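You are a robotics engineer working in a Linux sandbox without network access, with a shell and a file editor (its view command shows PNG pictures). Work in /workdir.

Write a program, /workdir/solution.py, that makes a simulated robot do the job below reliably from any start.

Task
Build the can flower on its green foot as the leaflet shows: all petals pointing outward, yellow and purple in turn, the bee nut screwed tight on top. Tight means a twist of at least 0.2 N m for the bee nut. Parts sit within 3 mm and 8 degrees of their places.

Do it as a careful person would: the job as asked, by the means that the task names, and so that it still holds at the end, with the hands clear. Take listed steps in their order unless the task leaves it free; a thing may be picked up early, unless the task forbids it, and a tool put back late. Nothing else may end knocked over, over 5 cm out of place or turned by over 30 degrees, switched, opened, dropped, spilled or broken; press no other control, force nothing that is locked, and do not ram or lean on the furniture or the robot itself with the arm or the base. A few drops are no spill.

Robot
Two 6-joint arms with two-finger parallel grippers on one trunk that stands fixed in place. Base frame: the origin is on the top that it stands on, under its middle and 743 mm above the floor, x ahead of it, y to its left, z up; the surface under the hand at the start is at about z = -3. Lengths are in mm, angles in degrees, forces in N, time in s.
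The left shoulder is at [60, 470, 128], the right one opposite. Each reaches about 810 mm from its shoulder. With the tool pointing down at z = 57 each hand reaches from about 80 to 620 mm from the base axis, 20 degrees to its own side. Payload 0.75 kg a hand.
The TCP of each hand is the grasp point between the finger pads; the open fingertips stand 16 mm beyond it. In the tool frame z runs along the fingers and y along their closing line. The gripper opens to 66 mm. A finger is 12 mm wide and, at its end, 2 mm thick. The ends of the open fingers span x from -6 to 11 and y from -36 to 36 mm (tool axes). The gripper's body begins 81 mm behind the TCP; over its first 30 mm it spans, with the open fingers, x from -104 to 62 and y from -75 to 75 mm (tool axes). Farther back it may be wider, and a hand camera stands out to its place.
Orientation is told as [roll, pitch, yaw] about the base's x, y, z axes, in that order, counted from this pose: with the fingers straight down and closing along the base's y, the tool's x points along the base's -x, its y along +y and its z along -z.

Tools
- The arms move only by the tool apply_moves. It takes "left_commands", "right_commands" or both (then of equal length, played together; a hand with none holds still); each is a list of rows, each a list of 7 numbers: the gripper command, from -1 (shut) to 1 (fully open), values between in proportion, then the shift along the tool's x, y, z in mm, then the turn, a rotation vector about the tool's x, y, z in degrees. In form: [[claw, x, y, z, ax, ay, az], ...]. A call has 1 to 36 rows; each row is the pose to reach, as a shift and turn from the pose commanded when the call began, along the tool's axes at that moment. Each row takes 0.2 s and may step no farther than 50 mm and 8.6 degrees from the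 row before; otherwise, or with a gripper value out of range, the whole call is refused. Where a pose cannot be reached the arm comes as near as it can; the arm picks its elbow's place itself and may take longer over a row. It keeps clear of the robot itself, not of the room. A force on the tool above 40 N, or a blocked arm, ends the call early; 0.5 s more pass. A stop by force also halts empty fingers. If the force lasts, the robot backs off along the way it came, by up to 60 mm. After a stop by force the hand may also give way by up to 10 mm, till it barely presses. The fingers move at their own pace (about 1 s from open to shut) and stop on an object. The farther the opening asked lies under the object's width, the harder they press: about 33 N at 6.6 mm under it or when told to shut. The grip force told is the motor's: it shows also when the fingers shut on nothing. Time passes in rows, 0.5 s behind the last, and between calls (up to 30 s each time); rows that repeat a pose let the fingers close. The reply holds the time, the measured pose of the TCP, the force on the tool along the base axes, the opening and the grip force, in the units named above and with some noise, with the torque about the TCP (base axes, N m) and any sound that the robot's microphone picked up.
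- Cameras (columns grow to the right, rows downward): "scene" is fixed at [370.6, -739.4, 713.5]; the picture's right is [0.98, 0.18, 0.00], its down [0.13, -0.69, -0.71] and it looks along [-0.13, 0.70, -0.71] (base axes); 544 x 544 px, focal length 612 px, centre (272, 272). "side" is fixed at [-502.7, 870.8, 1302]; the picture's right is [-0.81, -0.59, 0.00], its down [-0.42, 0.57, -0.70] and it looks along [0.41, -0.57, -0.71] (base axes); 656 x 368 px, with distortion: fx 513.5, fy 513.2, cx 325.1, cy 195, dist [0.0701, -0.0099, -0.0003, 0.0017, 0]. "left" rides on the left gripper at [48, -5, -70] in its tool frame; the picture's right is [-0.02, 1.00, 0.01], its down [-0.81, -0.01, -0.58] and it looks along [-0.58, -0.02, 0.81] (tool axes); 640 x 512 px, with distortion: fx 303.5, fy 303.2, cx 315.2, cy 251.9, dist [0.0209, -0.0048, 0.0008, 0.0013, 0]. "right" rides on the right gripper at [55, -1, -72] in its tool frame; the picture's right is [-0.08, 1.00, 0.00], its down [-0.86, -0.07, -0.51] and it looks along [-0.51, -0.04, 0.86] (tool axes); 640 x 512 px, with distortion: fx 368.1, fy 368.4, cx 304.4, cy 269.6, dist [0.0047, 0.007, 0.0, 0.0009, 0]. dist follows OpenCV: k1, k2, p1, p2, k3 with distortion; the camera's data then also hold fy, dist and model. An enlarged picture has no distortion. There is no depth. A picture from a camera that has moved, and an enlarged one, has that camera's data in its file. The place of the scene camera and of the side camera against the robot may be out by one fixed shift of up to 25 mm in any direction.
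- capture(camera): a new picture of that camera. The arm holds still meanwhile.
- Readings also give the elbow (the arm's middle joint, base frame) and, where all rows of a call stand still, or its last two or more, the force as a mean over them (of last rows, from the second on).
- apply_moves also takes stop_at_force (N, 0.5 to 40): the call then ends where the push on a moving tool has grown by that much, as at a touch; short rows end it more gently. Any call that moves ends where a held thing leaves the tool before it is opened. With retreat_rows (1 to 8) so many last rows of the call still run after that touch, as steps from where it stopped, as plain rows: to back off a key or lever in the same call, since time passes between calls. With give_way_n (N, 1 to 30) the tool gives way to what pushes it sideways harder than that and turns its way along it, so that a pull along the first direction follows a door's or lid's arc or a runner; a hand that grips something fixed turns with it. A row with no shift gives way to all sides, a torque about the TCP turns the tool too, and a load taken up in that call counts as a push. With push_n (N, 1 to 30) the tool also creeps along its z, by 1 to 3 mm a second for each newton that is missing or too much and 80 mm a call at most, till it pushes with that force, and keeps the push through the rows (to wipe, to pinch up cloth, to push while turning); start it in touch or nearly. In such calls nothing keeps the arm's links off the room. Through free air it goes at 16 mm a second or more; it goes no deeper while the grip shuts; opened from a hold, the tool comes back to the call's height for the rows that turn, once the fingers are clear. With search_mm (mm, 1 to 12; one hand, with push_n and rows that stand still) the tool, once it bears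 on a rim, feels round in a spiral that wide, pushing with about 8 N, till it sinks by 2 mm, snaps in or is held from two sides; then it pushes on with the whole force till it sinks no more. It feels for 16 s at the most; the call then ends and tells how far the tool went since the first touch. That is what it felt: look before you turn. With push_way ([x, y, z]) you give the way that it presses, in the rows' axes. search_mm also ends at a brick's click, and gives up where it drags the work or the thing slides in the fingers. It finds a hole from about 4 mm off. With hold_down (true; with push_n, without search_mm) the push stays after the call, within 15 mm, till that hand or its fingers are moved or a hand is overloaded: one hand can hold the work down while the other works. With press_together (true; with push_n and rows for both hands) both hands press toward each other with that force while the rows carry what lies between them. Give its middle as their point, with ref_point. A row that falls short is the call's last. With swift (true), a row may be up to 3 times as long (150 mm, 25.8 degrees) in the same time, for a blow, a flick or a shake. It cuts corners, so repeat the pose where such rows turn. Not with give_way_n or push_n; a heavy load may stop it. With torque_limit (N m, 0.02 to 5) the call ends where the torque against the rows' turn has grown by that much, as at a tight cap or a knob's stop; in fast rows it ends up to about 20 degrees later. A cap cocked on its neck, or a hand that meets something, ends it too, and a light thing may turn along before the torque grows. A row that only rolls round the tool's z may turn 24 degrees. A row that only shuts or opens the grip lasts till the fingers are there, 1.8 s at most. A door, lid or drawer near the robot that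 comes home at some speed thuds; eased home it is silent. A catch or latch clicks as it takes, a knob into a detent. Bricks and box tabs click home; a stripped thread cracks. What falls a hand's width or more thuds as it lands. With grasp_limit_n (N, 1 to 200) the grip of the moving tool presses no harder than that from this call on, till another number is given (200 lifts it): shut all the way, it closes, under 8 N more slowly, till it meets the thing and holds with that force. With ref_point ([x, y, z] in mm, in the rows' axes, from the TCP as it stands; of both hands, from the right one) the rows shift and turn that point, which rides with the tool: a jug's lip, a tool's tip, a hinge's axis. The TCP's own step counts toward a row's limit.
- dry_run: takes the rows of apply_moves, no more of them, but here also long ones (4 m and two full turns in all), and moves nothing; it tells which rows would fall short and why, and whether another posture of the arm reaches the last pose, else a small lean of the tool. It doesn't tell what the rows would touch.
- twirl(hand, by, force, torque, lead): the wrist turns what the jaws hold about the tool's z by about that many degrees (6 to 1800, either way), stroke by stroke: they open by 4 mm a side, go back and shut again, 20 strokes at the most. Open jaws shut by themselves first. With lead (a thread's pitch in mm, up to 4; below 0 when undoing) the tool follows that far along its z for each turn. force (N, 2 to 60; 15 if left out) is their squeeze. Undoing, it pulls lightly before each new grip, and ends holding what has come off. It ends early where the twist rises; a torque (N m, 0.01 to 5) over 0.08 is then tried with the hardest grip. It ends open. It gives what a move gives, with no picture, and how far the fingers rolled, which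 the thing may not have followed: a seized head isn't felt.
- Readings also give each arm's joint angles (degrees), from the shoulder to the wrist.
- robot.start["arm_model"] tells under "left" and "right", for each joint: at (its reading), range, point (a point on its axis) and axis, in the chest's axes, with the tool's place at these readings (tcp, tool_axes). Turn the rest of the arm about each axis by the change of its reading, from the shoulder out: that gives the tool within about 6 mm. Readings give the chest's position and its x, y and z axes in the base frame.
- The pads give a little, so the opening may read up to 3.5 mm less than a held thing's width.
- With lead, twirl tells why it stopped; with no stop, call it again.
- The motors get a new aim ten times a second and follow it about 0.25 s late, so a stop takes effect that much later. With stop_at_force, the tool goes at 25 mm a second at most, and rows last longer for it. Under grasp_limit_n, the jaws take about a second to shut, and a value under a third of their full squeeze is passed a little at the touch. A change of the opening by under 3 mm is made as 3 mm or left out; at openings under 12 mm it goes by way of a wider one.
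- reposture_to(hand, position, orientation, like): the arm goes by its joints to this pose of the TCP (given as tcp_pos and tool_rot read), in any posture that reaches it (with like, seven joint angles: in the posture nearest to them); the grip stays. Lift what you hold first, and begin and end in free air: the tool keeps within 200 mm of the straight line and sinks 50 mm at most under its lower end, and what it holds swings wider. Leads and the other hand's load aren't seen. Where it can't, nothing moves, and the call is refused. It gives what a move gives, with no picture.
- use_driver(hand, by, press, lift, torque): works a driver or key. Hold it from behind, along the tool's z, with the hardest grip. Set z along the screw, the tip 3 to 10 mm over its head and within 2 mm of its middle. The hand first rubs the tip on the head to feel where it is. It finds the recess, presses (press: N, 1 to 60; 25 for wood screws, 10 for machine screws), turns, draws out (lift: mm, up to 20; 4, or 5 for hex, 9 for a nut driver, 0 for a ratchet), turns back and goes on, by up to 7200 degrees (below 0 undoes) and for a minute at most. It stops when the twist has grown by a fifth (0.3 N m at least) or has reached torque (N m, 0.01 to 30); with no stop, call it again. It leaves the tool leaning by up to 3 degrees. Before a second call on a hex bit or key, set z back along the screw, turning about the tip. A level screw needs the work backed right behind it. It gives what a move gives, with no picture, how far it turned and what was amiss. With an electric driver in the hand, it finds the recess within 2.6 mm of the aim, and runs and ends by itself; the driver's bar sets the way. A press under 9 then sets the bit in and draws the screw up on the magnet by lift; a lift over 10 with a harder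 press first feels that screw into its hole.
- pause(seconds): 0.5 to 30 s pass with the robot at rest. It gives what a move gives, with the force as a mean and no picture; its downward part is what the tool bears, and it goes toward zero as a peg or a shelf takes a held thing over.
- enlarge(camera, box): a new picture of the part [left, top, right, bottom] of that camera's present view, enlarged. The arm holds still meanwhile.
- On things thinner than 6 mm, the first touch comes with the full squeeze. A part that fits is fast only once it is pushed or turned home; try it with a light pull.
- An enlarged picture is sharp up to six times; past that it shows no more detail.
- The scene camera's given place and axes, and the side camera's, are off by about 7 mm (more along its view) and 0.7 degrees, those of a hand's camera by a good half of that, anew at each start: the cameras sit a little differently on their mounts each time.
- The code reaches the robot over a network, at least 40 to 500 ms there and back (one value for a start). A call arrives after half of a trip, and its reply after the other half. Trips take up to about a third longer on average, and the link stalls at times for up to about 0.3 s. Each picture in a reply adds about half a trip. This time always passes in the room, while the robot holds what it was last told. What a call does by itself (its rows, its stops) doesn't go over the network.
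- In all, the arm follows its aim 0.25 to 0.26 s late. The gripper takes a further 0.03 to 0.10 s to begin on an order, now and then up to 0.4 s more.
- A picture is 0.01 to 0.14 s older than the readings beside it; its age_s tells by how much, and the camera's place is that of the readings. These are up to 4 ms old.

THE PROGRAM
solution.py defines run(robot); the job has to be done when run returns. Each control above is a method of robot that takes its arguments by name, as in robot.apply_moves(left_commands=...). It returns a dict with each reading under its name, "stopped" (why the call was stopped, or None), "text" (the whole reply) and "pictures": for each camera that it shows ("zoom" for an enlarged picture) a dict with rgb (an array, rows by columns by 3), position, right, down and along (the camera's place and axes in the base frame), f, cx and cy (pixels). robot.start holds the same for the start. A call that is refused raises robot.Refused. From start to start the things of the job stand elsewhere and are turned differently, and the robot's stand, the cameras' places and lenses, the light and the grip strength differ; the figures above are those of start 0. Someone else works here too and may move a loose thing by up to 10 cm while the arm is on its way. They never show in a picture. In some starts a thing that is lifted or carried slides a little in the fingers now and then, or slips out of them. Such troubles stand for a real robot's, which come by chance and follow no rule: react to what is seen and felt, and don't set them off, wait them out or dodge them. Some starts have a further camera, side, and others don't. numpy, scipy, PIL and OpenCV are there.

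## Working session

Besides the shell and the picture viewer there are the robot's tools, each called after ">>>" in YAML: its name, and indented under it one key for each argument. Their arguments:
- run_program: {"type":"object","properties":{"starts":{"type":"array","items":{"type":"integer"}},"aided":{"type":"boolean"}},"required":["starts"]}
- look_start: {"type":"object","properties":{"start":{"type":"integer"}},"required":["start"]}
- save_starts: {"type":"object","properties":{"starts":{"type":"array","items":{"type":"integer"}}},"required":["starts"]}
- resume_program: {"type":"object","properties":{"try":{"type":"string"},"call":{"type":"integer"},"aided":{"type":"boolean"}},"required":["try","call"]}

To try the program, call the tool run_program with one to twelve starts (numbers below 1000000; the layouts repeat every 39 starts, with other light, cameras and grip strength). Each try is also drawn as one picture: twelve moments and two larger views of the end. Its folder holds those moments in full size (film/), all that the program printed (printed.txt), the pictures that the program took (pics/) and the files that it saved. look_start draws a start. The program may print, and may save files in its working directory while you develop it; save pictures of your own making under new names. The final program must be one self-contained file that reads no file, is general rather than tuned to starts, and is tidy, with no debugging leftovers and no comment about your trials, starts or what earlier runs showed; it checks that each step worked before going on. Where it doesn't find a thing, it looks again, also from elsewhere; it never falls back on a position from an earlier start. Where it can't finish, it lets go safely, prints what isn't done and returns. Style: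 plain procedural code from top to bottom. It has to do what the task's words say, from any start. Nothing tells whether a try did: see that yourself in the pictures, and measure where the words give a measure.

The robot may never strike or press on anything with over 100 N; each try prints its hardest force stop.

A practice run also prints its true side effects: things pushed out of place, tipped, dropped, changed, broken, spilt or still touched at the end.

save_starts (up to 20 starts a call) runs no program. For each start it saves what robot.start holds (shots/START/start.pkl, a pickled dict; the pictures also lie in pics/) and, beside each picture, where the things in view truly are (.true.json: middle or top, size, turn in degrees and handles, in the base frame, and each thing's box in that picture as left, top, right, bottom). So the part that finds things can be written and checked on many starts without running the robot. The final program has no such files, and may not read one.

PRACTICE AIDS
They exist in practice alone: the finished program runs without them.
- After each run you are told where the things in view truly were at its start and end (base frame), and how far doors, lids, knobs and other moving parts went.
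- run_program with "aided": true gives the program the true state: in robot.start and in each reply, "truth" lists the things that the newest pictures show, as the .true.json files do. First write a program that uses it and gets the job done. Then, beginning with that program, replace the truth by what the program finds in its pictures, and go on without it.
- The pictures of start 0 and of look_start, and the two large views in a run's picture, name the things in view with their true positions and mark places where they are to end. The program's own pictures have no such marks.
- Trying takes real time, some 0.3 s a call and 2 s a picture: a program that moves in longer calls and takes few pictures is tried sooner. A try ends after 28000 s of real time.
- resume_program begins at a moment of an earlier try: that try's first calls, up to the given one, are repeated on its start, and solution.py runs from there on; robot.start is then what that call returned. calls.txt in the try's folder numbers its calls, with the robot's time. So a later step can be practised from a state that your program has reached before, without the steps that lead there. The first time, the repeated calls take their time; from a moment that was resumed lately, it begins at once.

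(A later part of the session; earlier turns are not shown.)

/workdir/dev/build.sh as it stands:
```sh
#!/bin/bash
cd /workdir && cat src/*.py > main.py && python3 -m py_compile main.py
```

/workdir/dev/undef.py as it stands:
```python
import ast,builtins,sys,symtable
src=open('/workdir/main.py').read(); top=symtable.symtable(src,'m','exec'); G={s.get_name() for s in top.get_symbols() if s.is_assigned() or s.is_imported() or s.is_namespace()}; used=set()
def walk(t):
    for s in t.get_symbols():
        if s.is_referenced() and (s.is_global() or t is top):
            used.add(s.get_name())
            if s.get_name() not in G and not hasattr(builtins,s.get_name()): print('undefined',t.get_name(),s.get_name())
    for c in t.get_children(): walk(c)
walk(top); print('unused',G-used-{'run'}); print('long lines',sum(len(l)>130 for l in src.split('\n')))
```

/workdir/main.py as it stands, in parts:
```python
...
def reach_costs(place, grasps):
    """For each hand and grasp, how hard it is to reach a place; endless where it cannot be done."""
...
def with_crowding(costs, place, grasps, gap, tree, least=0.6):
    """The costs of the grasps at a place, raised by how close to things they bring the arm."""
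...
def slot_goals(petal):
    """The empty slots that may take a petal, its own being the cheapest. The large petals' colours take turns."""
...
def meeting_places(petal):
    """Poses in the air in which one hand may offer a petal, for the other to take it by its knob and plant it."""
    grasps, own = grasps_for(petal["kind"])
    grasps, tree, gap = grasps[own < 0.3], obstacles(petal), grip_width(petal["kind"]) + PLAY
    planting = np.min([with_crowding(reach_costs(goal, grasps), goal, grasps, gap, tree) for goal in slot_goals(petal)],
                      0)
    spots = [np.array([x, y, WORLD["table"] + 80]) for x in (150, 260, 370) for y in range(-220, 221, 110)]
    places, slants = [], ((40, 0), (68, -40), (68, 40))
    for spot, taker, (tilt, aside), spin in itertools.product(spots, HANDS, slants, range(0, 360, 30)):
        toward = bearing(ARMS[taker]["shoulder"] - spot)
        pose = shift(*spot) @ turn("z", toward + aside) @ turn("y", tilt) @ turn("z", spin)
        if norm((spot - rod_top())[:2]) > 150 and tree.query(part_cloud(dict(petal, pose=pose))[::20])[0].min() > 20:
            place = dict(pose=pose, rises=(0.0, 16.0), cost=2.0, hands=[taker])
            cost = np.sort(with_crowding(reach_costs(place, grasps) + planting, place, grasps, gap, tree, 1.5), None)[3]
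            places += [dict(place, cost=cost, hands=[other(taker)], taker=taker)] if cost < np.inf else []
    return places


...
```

```bash
cd /workdir && python3 - <<'E'
p='src/70_planning.py'
s=open(p).read()
a="""    planting = np.min([with_crowding(reach_costs(goal, grasps), goal, grasps, gap, tree) for goal in slot_goals(petal)],
                      0)
"""
b="""    planting = np.min([with_crowding(reach_costs(goal, grasps), goal, grasps, gap, tree)
                       for goal in slot_goals(petal)], 0)
"""
assert s.count(a)==1
open(p,'w').write(s.replace(a,b))
E
dev/build.sh && cp -r src old/src_v16 && cp main.py solution.py && (cd dev && python3 undef.py); sed -n 1,420p main.py
```

```text
unused {'SURVEY', 'change'}
long lines 0
"""Builds the can flower with two arms and their hand cameras.

The hands look over the table, find the parts by their shapes and colours, and calibrate the arms on them.
Then they add the parts in the leaflet's order, looking at each on the table, in the hand and in its place.
A part that has been moved or has slipped is sought and taken again. At last the nut is screwed down and tight.

Lengths are in mm and angles in degrees. Poses are 4 x 4 matrices, in the base frame unless told otherwise.
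"""
import itertools

import cv2
import numpy as np
from numpy.linalg import inv, norm
from scipy.optimize import linear_sum_assignment
from scipy.spatial import ConvexHull, cKDTree
from scipy.spatial.transform import Rotation

HANDS = ("left", "right")
UP = np.array([0.0, 0.0, 1.0])

LINK = {}    # the robot and its latest readings
ARMS = {}    # for each hand: its command, friction and calibration
WORLD = {}   # what has been seen on the table
SHAPES = {}  # the models of the parts, at their present size


class Setback(Exception):
    """A step did not work; it may be tried again."""


def attempt(action, *arguments, **options):
    """Takes a step, and tells of a setback in it. Pictures that make no sense count as one."""
    try:
        action(*arguments, **options)
    except (Setback, ValueError, LookupError, cv2.error) as setback:
        print(f"Setback: {setback}.")


# ---------------------------------------------------------------- geometry

def rot(vector):
    return Rotation.from_rotvec(np.radians(vector)).as_matrix()


def rot_vector(matrix):
    return np.degrees(Rotation.from_matrix(matrix).as_rotvec())


def frame(matrix=None, place=(0, 0, 0)):
    pose = np.eye(4)
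    if matrix is not None:
        pose[:3, :3] = matrix
    pose[:3, 3] = place
    return pose


def shift(x=0.0, y=0.0, z=0.0):
    return frame(None, (x, y, z))


def turn(axis, angle):
    """A turn about "x", "y" or "z"."""
    i, j = {"x": (1, 2), "y": (2, 0), "z": (0, 1)}[axis]
    pose = np.eye(4)
    pose[i, i] = pose[j, j] = np.cos(np.radians(angle))
    pose[j, i] = np.sin(np.radians(angle))
    pose[i, j] = -pose[j, i]
    return pose


def nudge(six):
    return frame(rot(six[3:6]), six[:3])


def six_of(pose):
    return np.r_[pose[:3, 3], rot_vector(pose[:3, :3])]


def moved(pose, points):
    return np.asarray(points) @ pose[:3, :3].T + pose[:3, 3]


def unit(vector):
    return vector / (norm(vector, axis=-1, keepdims=True) + 1e-12)


def wrap(angle, period=360.0):
    return (angle + period / 2) % period - period / 2


def bearing(vector):
    return np.degrees(np.arctan2(vector[1], vector[0]))


def angle_between(a, b):
    return np.degrees(np.arctan2(norm(np.cross(a, b)), np.dot(a, b)))


def aligned(pose, axis):
    """The pose turned the shortest way about its origin till its z runs along the axis."""
    swing = unit(np.cross(pose[:3, 2], axis)) * angle_between(pose[:3, 2], axis)
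    return frame(rot(swing) @ pose[:3, :3], pose[:3, 3])


def straight(start, end, step=12.0, swing=6.0):
    """Poses along the straight way from start (left out) to end."""
    way, twist = end[:3, 3] - start[:3, 3], rot_vector(start[:3, :3].T @ end[:3, :3])
    count = max(1, int(np.ceil(max(norm(way) / step, norm(twist) / swing))))
    return [frame(start[:3, :3] @ rot(twist * t), start[:3, 3] + way * t) for t in np.arange(1, count + 1) / count]


# ---------------------------------------------------------------- the arms

JOINTS = [0, 1, 3, 4, 5, 6]
UPPER_ARM, FOREARM, HAND_LENGTH = np.array([59.55, 0.0, 300.0]), 300.0, 199.75
LOWEST = np.array([-165.0, -95.0, 26.0, -165.0, 14.0, -170.0])
HIGHEST = np.array([165.0, 66.0, 162.0, 165.0, 121.0, 170.0])
FULL_GAP = 66.0

# The joints stick and slip. For each: its shortest step, and the scatter of its stops.
LEAST_STEP = np.array([0.20, 0.25, 0.40, 0.30, 0.30, 0.30])
SCATTER = np.array([0.07, 0.10, 0.16, 0.11, 0.12, 0.13])
# By how much the joints' sag and friction differ from posture to posture.
WANDER = np.array([0.05, 0.15, 0.15, 0.10, 0.10, 0.10, 0.03, 0.10, 0.08, 0.05, 0.05, 0.05])
STIFFNESS = np.array([0.65, 3.9, 3.4, 1.15, 0.55, 0.15])  # N m for each degree
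SHOULDER = np.eye(6)[1]


def set_up_arms(robot):
    LINK.update(robot=robot, last=robot.start)
    for hand in HANDS:
        model = robot.start["arm_model"][hand]
        side = np.sign(model["axis"][0][2])
        ARMS[hand] = dict(
            shoulder=np.add(model["point"][1], np.round(robot.start["chest position"])),
            signs=np.array([side, 1, 1, side, 1, side]), offsets=np.zeros(6), gap=FULL_GAP, load=None,
            friction=np.zeros(12), shake=0.0, casts=[], finger_score=0.0)
        forget_command(hand)
        picture = robot.start["pictures"][hand]
        mount = inv(read_pose(hand)) @ camera_frame(picture)
        ARMS[hand].update(told_mount=mount, sighted_mount=mount, mount=mount, lens=lens_of(picture))


def forget_command(hand):
    """Takes the commanded pose, which the robot does not tell, to lie somewhere near the one that is read."""
    ARMS[hand].update(command=read_pose(hand), doubt=np.diag(np.r_[5, 5, 7, 0.6, 0.6, 0.4, WANDER] ** 2))


def read_pose(hand):
    turned = Rotation.from_euler("xyz", LINK["last"][hand + "_tool_rot"], degrees=True).as_matrix()
    return frame(turned, LINK["last"][hand + "_tcp_pos"]) @ turn("y", 180)


def camera_frame(picture):
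    axes = np.array([picture["right"], picture["down"], picture["along"]]).T
    return frame(Rotation.from_matrix(axes).as_matrix(), picture["position"])


def lens_of(picture):
    return dict(focal=picture["f"], centre=np.array([picture["cx"], picture["cy"]]) - 0.5,
                size=np.array(np.shape(picture["rgb"])[1::-1]))


def other(hand):
    return HANDS[1 - HANDS.index(hand)]


def forward(hand, joints):
    q = joints * ARMS[hand]["signs"]
    elbow = shift(*ARMS[hand]["shoulder"]) @ turn("z", q[0]) @ turn("y", q[1]) @ shift(*UPPER_ARM)
    wrist = elbow @ turn("y", q[2]) @ shift(z=FOREARM) @ turn("z", q[3]) @ turn("y", q[4])
    return wrist @ turn("z", q[5]) @ shift(z=HAND_LENGTH)


def inverse(hand, poses):
    """The joint angles, elbow up, for one pose or for a stack of them."""
    poses = np.asarray(poses)
    x, y, z = np.moveaxis(poses[..., :3, 3] - HAND_LENGTH * poses[..., :3, 2] - ARMS[hand]["shoulder"], -1, 0)
    upper, crook = norm(UPPER_ARM), np.arctan2(UPPER_ARM[0], UPPER_ARM[2])
    bend = np.arccos(np.clip((x * x + y * y + z * z - upper ** 2 - FOREARM ** 2) / (2 * upper * FOREARM), -1, 1))
    waist = np.arctan2(y, x)
    lean = np.arctan2(np.hypot(x, y), z) - np.arctan2(FOREARM * np.sin(bend), upper + FOREARM * np.cos(bend))
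    forearm = Rotation.from_euler("ZY", np.stack([waist, lean + bend], -1)).as_matrix()
    rest = np.swapaxes(forearm, -1, -2) @ poses[..., :3, :3]
    joints = [waist, lean - crook, bend + crook, np.arctan2(rest[..., 1, 2], rest[..., 0, 2]),
              np.arccos(np.clip(rest[..., 2, 2], -1, 1)), np.arctan2(rest[..., 2, 1], -rest[..., 2, 0])]
    return np.degrees(np.stack(joints, -1)) * ARMS[hand]["signs"]


def joints_for(hand, poses):
    """The joint readings at which the tool truly has these poses."""
    return wrap(inverse(hand, poses) - ARMS[hand]["offsets"])


def pose_at(hand, joints):
    return forward(hand, joints + ARMS[hand]["offsets"])


def joint_room(joints):
    return np.minimum(joints - LOWEST, HIGHEST - joints).min(-1)


def jacobian(hand, joints):
    back = inv(forward(hand, joints))
    return np.stack([six_of(back @ forward(hand, joints + step)) * 100 for step in np.eye(6) / 100], 1)


def read_joints(hand):
    """The joint readings, made finer by the reading of the tool's pose."""
    joints = np.array(LINK["last"][hand + "_joint angles"])[JOINTS]
    slope = jacobian(hand, joints)
    rest = six_of(inv(forward(hand, joints)) @ read_pose(hand))
    return joints + np.linalg.solve(slope.T @ slope + np.eye(6), slope.T @ rest)


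def tool_pose(hand):
    return pose_at(hand, read_joints(hand))


def finger_gap(hand):
    return LINK["last"][hand + "_finger_gap"]


def coming_gap(hand):
    """The opening that the fingers have, or take with the next move."""
    return finger_gap(hand) if ARMS[hand]["load"] else ARMS[hand]["gap"]


def call(name, **arguments):
    try:
        reply = getattr(LINK["robot"], name)(**arguments)
    except LINK["robot"].Refused as refusal:
        raise Setback(f"{name} was refused: {refusal}") from None
    if "left_tcp_pos" in reply:
        LINK["last"] = reply
    return reply


def send(hand, poses, last_gap=None, **options):
    """Plays commanded poses as rows, and keeps track of where the command stands."""
    arm = ARMS[hand]
    gaps = [arm["gap"]] * (len(poses) - 1) + [arm["gap"] if last_gap is None else last_gap]
    for first in range(0, len(poses), 36):
        batch, back = list(zip(poses, gaps))[first:first + 36], inv(arm["command"])
        rows = [np.r_[2 * gap / FULL_GAP - 1, six_of(back @ pose)].tolist() for pose, gap in batch]
        reply = call("apply_moves", **{hand + "_commands": rows}, **options)
        arm["command"], arm["gap"] = batch[-1]
        if reply["stopped"] or "out of reach" in reply["text"]:
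            for side in HANDS:
                forget_command(side)
            raise Setback(reply["stopped"] or "the arm fell short")


def order_for(hand, joints, way):
    """What to command for the joints to stop at these readings, each sliding the given way or left slack."""
    lean, crook, twist, bend = np.radians(joints[1:5])
    load = 0.15 * np.cos(lean) + 0.75 * np.sin(lean) + np.sin(lean + crook) * (0.45 + 0.15 * np.cos(bend)) \
        + 0.15 * np.cos(lean + crook) * np.sin(bend) * np.cos(twist)
    sag, drag = ARMS[hand]["friction"].reshape(2, 6) + [[0, 1.17 * load, 0.45, 0, 0, 0],
                                                        [0.1, 0.2 + 0.67 * abs(load), 0.4, 0.18, 0.2, 0.16]]
    return joints - sag + drag * way


def follow(hand, path, rest=1, free=True, **options):
    """Leads the joints along a path. The move is free if it is to touch nothing at its end."""
    arm, start = ARMS[hand], read_joints(hand)
    kept = np.r_[np.ones(6), np.full(12, np.exp(-norm(path[-1] - start) / 150 - 0.01))]
    arm["friction"] = arm["friction"] * kept[6:]
    arm["doubt"] = arm["doubt"] * np.outer(kept, kept) + np.diag(np.r_[np.zeros(6), WANDER] ** 2 * (1 - kept ** 2))
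    reach, swing = (140.0, 24.0) if options.get("swift") else (48.0, 8.3)
    stretch, poses, shake = np.zeros(6), [arm["command"]], arm["shake"]
    for joints, step in zip(path, np.diff([start, *path], axis=0)):
        stretch = np.where(step * stretch < 0, 0, stretch) + step
        pose = forward(hand, order_for(hand, joints, np.clip(stretch / 0.1, -1, 1)))
        shake = 0.6 * shake + 0.025 * norm((pose - poses[-1])[:3, 3])
        poses += straight(poses[-1], pose, reach, swing)
    arm["shake"] = shake
    send(hand, poses[1:] + poses[-1:] * rest, **options)
    if free and rest:
        slide = read_joints(hand) - path[-1] + stretch
        slid = np.sign(slide) * (np.abs(slide) > 0.2)
        learn_friction(hand, np.where(np.abs(stretch) >= LEAST_STEP, np.sign(stretch), slid))


def learn_friction(hand, way):
    """Learns from where the sliding joints stopped how the command truly stands, and how they sag and drag."""
    arm, joints = ARMS[hand], read_joints(hand)
    orders = inverse(hand, [nudge(step) @ arm["command"] for step in np.eye(7, 6) / 100])
    slopes = np.c_[100 * wrap(orders[:6] - orders[6]).T, np.eye(6), -np.diag(way)] * np.abs(way)[:, None]
    miss = wrap(order_for(hand, joints, way) - orders[6]) * np.abs(way)
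    shaking = np.diag(np.r_[np.full(3, 0.7 + arm["shake"]), np.zeros(15)] ** 2)
    expected = slopes @ (arm["doubt"] + shaking) @ slopes.T + np.diag(SCATTER ** 2)
    gain = arm["doubt"] @ slopes.T @ inv(expected)
    surprise = max(1.0, np.sqrt(miss @ inv(expected) @ miss) / 6)
    change = gain @ miss / surprise
    arm.update(command=nudge(change[:6]) @ arm["command"], friction=arm["friction"] + change[6:],
               doubt=(arm["doubt"] - gain @ expected @ gain.T) * min(surprise, 2) ** 2)


def glide(hand, goal, step=12.0, rest=1, free=True):
    """Moves the tool in a straight line."""
    path = joints_for(hand, straight(tool_pose(hand), goal, step))
    if joint_room(path).min() < -3 or np.abs(np.diff([read_joints(hand), *path], axis=0)).max() > 45:
        raise Setback("the way is out of reach")
    follow(hand, path, rest, free)


def step_joints(hand, change, free=True):
    """Moves some joints and leaves the others stuck. Too short a step takes a run-up."""
    start = read_joints(hand)
    run_up = start - 1.3 * LEAST_STEP * np.sign(change) * (np.abs(change) < LEAST_STEP)
    count = int(np.clip(np.abs(start + change - run_up).max() / 0.45, 1, 5))
    path = [run_up] * (2 if np.any(run_up != start) else 0)
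    follow(hand, path + list(np.linspace(run_up, start + change, count + 1)[1:]), free=free)


def sinking_way(hand, joints, point):
    """How a point that rides with the tool moves for one degree of the shoulder."""
    return moved(pose_at(hand, joints + SHOULDER / 2), point) - moved(pose_at(hand, joints - SHOULDER / 2), point)


def poised(hand, goal, point, rise):
    """The tool pose from which the shoulder alone lowers a point by so much to where the goal puts it."""
    joints = joints_for(hand, goal)
    return pose_at(hand, joints + SHOULDER * rise / sinking_way(hand, joints, point)[2])


def miss_of(hand, goal, point):
    """How far a point that rides with the tool lies from where the goal puts it."""
    return moved(tool_pose(hand), point) - moved(goal, point)


def aiming_errors(hand, joints, goal, point, across):
    """The errors across the shoulder's way, in height and in turn, as shares of what will do."""
    pose, way = pose_at(hand, joints), sinking_way(hand, joints, point)
    miss = moved(pose, point) - moved(goal, point)
    return np.r_[(miss - way * miss[2] / way[2])[:2] / across, miss[2] / 2.2, six_of(inv(goal) @ pose)[3:] / 2.0]


def settle(hand, goal, point, across):
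    """Brings a point that rides with the tool to where the goal puts it, by as few joints as will do."""
    subsets = [np.array(subset) for subset in itertools.product((0, 1), repeat=6) if any(subset)]
    for number in itertools.count():
        joints = read_joints(hand)
        errors = aiming_errors(hand, joints, goal, point, across)
        if max(norm(errors[:2]), abs(errors[2]), norm(errors[3:])) < 1 + 0.2 * max(number - 4, 0):
            return
        if number > 10:
            forget_command(hand)
            raise Setback("the arm does not settle")
        slopes = 10 * np.stack([aiming_errors(hand, joints + step, goal, point, across) - errors
                                for step in np.eye(6) / 10], 1)
        changes = [-np.linalg.solve(slopes.T @ slopes * np.outer(subset, subset) + 0.01 * np.eye(6),
                                    errors @ slopes * subset)
                   for subset in subsets]
        costs = [norm(errors + slopes @ change) ** 2 + norm(slopes * SCATTER * subset) ** 2
                 + 0.25 * np.sum(subset * (np.abs(change) < LEAST_STEP)) for subset, change in zip(subsets, changes)]
        step_joints(hand, changes[np.argmin(costs)] * subsets[np.argmin(costs)])


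def dip(hand, goal, point, free=True):
    """Lowers a point that rides with the tool to the goal's height by the shoulder. Tells how far it stays short."""
    rate = sinking_way(hand, read_joints(hand), point)[2]
    step_joints(hand, SHOULDER * -miss_of(hand, goal, point)[2] / rate, free)
    return miss_of(hand, goal, point)[2]


def set_gap(hand, gap):
    """Moves the fingers, with all joints left slack in the middles of their dead bands."""
    arm = ARMS[hand]
    slack = straight(arm["command"], forward(hand, order_for(hand, read_joints(hand), 0)), 48.0, 8.3)
    send(hand, slack + slack[-1:], last_gap=gap)


def swing_path(hand, start, end):
    """A straight way in joint space, in steps of one row."""
    poses = [forward(hand, start + (end - start) * t) for t in np.linspace(0, 1, 7)]
    steps = np.array([six_of(inv(a) @ b) for a, b in zip(poses, poses[1:])])
    count = int(6 * max(norm(steps[:, :3], axis=1).max() / 45, norm(steps[:, 3:], axis=1).max() / 16)) + 1
    return [start + (end - start) * t for t in np.arange(1, count + 1) / count]


# ---------------------------------------------------------------- the parts' shapes
# A piece is a convex solid with sampled edges. An edge sample holds its point, its direction, the normals of
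# the faces on its two sides, and its sharpness: 1 for a ridge, -1 for a hollow, 0 if it shows only in outline.

STACK = ["bead", "leaves", "bead", "large disc", "spacer", "small disc", "dome", "bee"]
PETAL_OF = {"large disc": "large petal", "small disc": "small petal"}
KIT = {("foot", "green"): 1, ("bead", "green"): 2, ("leaves", "green"): 1, ("large disc", "wood"): 1,
       ("large petal", "purple"): 3, ("large petal", "yellow"): 3, ("spacer", "white"): 1,
       ("small disc", "wood"): 1, ("small petal", "teal"): 6, ("dome", "orange"): 1, ("bee", "brass"): 1}
LARGE_BLADE = [2.2, 3.4, 5.5, 7.7, 10.1, 12.5, 14.75, 16.7, 18.05, 18.7, 18.2, 16.6, 13.4, 8.5, 0]
SMALL_BLADE = [2.2, 3.1, 4.6, 6.3, 8.15, 10.0, 11.7, 13.2, 14.3, 14.7, 14.35, 13.0, 10.55, 6.7, 0]
LEAF_BLADE = [3.0, 4.75, 6.5, 8.15, 9.55, 10.7, 11.5, 11.9, 11.9, 11.45, 10.5, 9.0, 6.95, 4.3, 0]
BLADE_ROOT, BLADE_LENGTH = shift(4, 0, 1.5) @ turn("y", -14), {"large petal": 60, "small petal": 42}


def circle(radius, height, count, start=0.0):
    angles = np.radians(start) + np.arange(count) * 2 * np.pi / count
    return np.c_[radius * np.cos(angles), radius * np.sin(angles), np.full(count, float(height))]


def between(a, b, spacing):
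    count = max(1, int(round(norm(np.subtract(b, a)) / spacing)))
    return np.add(a, np.outer((np.arange(count) + 0.5) / count, np.subtract(b, a)))


def edge_samples(points, ways, first, second, sharp):
    columns = [np.broadcast_to(column, points.shape) for column in (points, ways, first, second)]
    return np.c_[np.hstack(columns), np.full(len(points), float(sharp))]


def turned_piece(profile, sharp=(), painted=True):
    """A round piece, from (radius, height) pairs that run up its outside and then inward."""
    profile = np.array(profile, float)
    normals = unit(np.diff(profile, axis=0)[:, ::-1] * [1, -1])
    edges, skin = [], []
    for i in range(1, len(profile) - 1):
        count = int(np.clip(5 * profile[i, 0], 20, 110))
        hollow = np.linalg.det(normals[i - 1:i + 1]) < -0.5
```

```bash
cd /workdir && grep -nE "open\(|pickle|truth|start [0-9]|trial|debug|dbg|LOG|TODO|print\(" main.py
```

```text
36:        print(f"Setback: {setback}.")
656:    """Shifts the stops of a route by trial till it has room."""
660:        trial = np.vstack([route[0], np.clip(route + shifts, LOWEST, HIGHEST)[1:-1], route[-1]])
661:        room, route = max((room, route), (route_room(hand, trial, tree), trial), key=lambda pair: pair[0])
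1600:            print(f"A {kind} could not be checked.")
2741:        print(f"Not done: {', '.join(work_left())}.")
2743:        print(f"The flower is built; the wrist read {stacked()[-1]['twist']} N m at the nut.")
```

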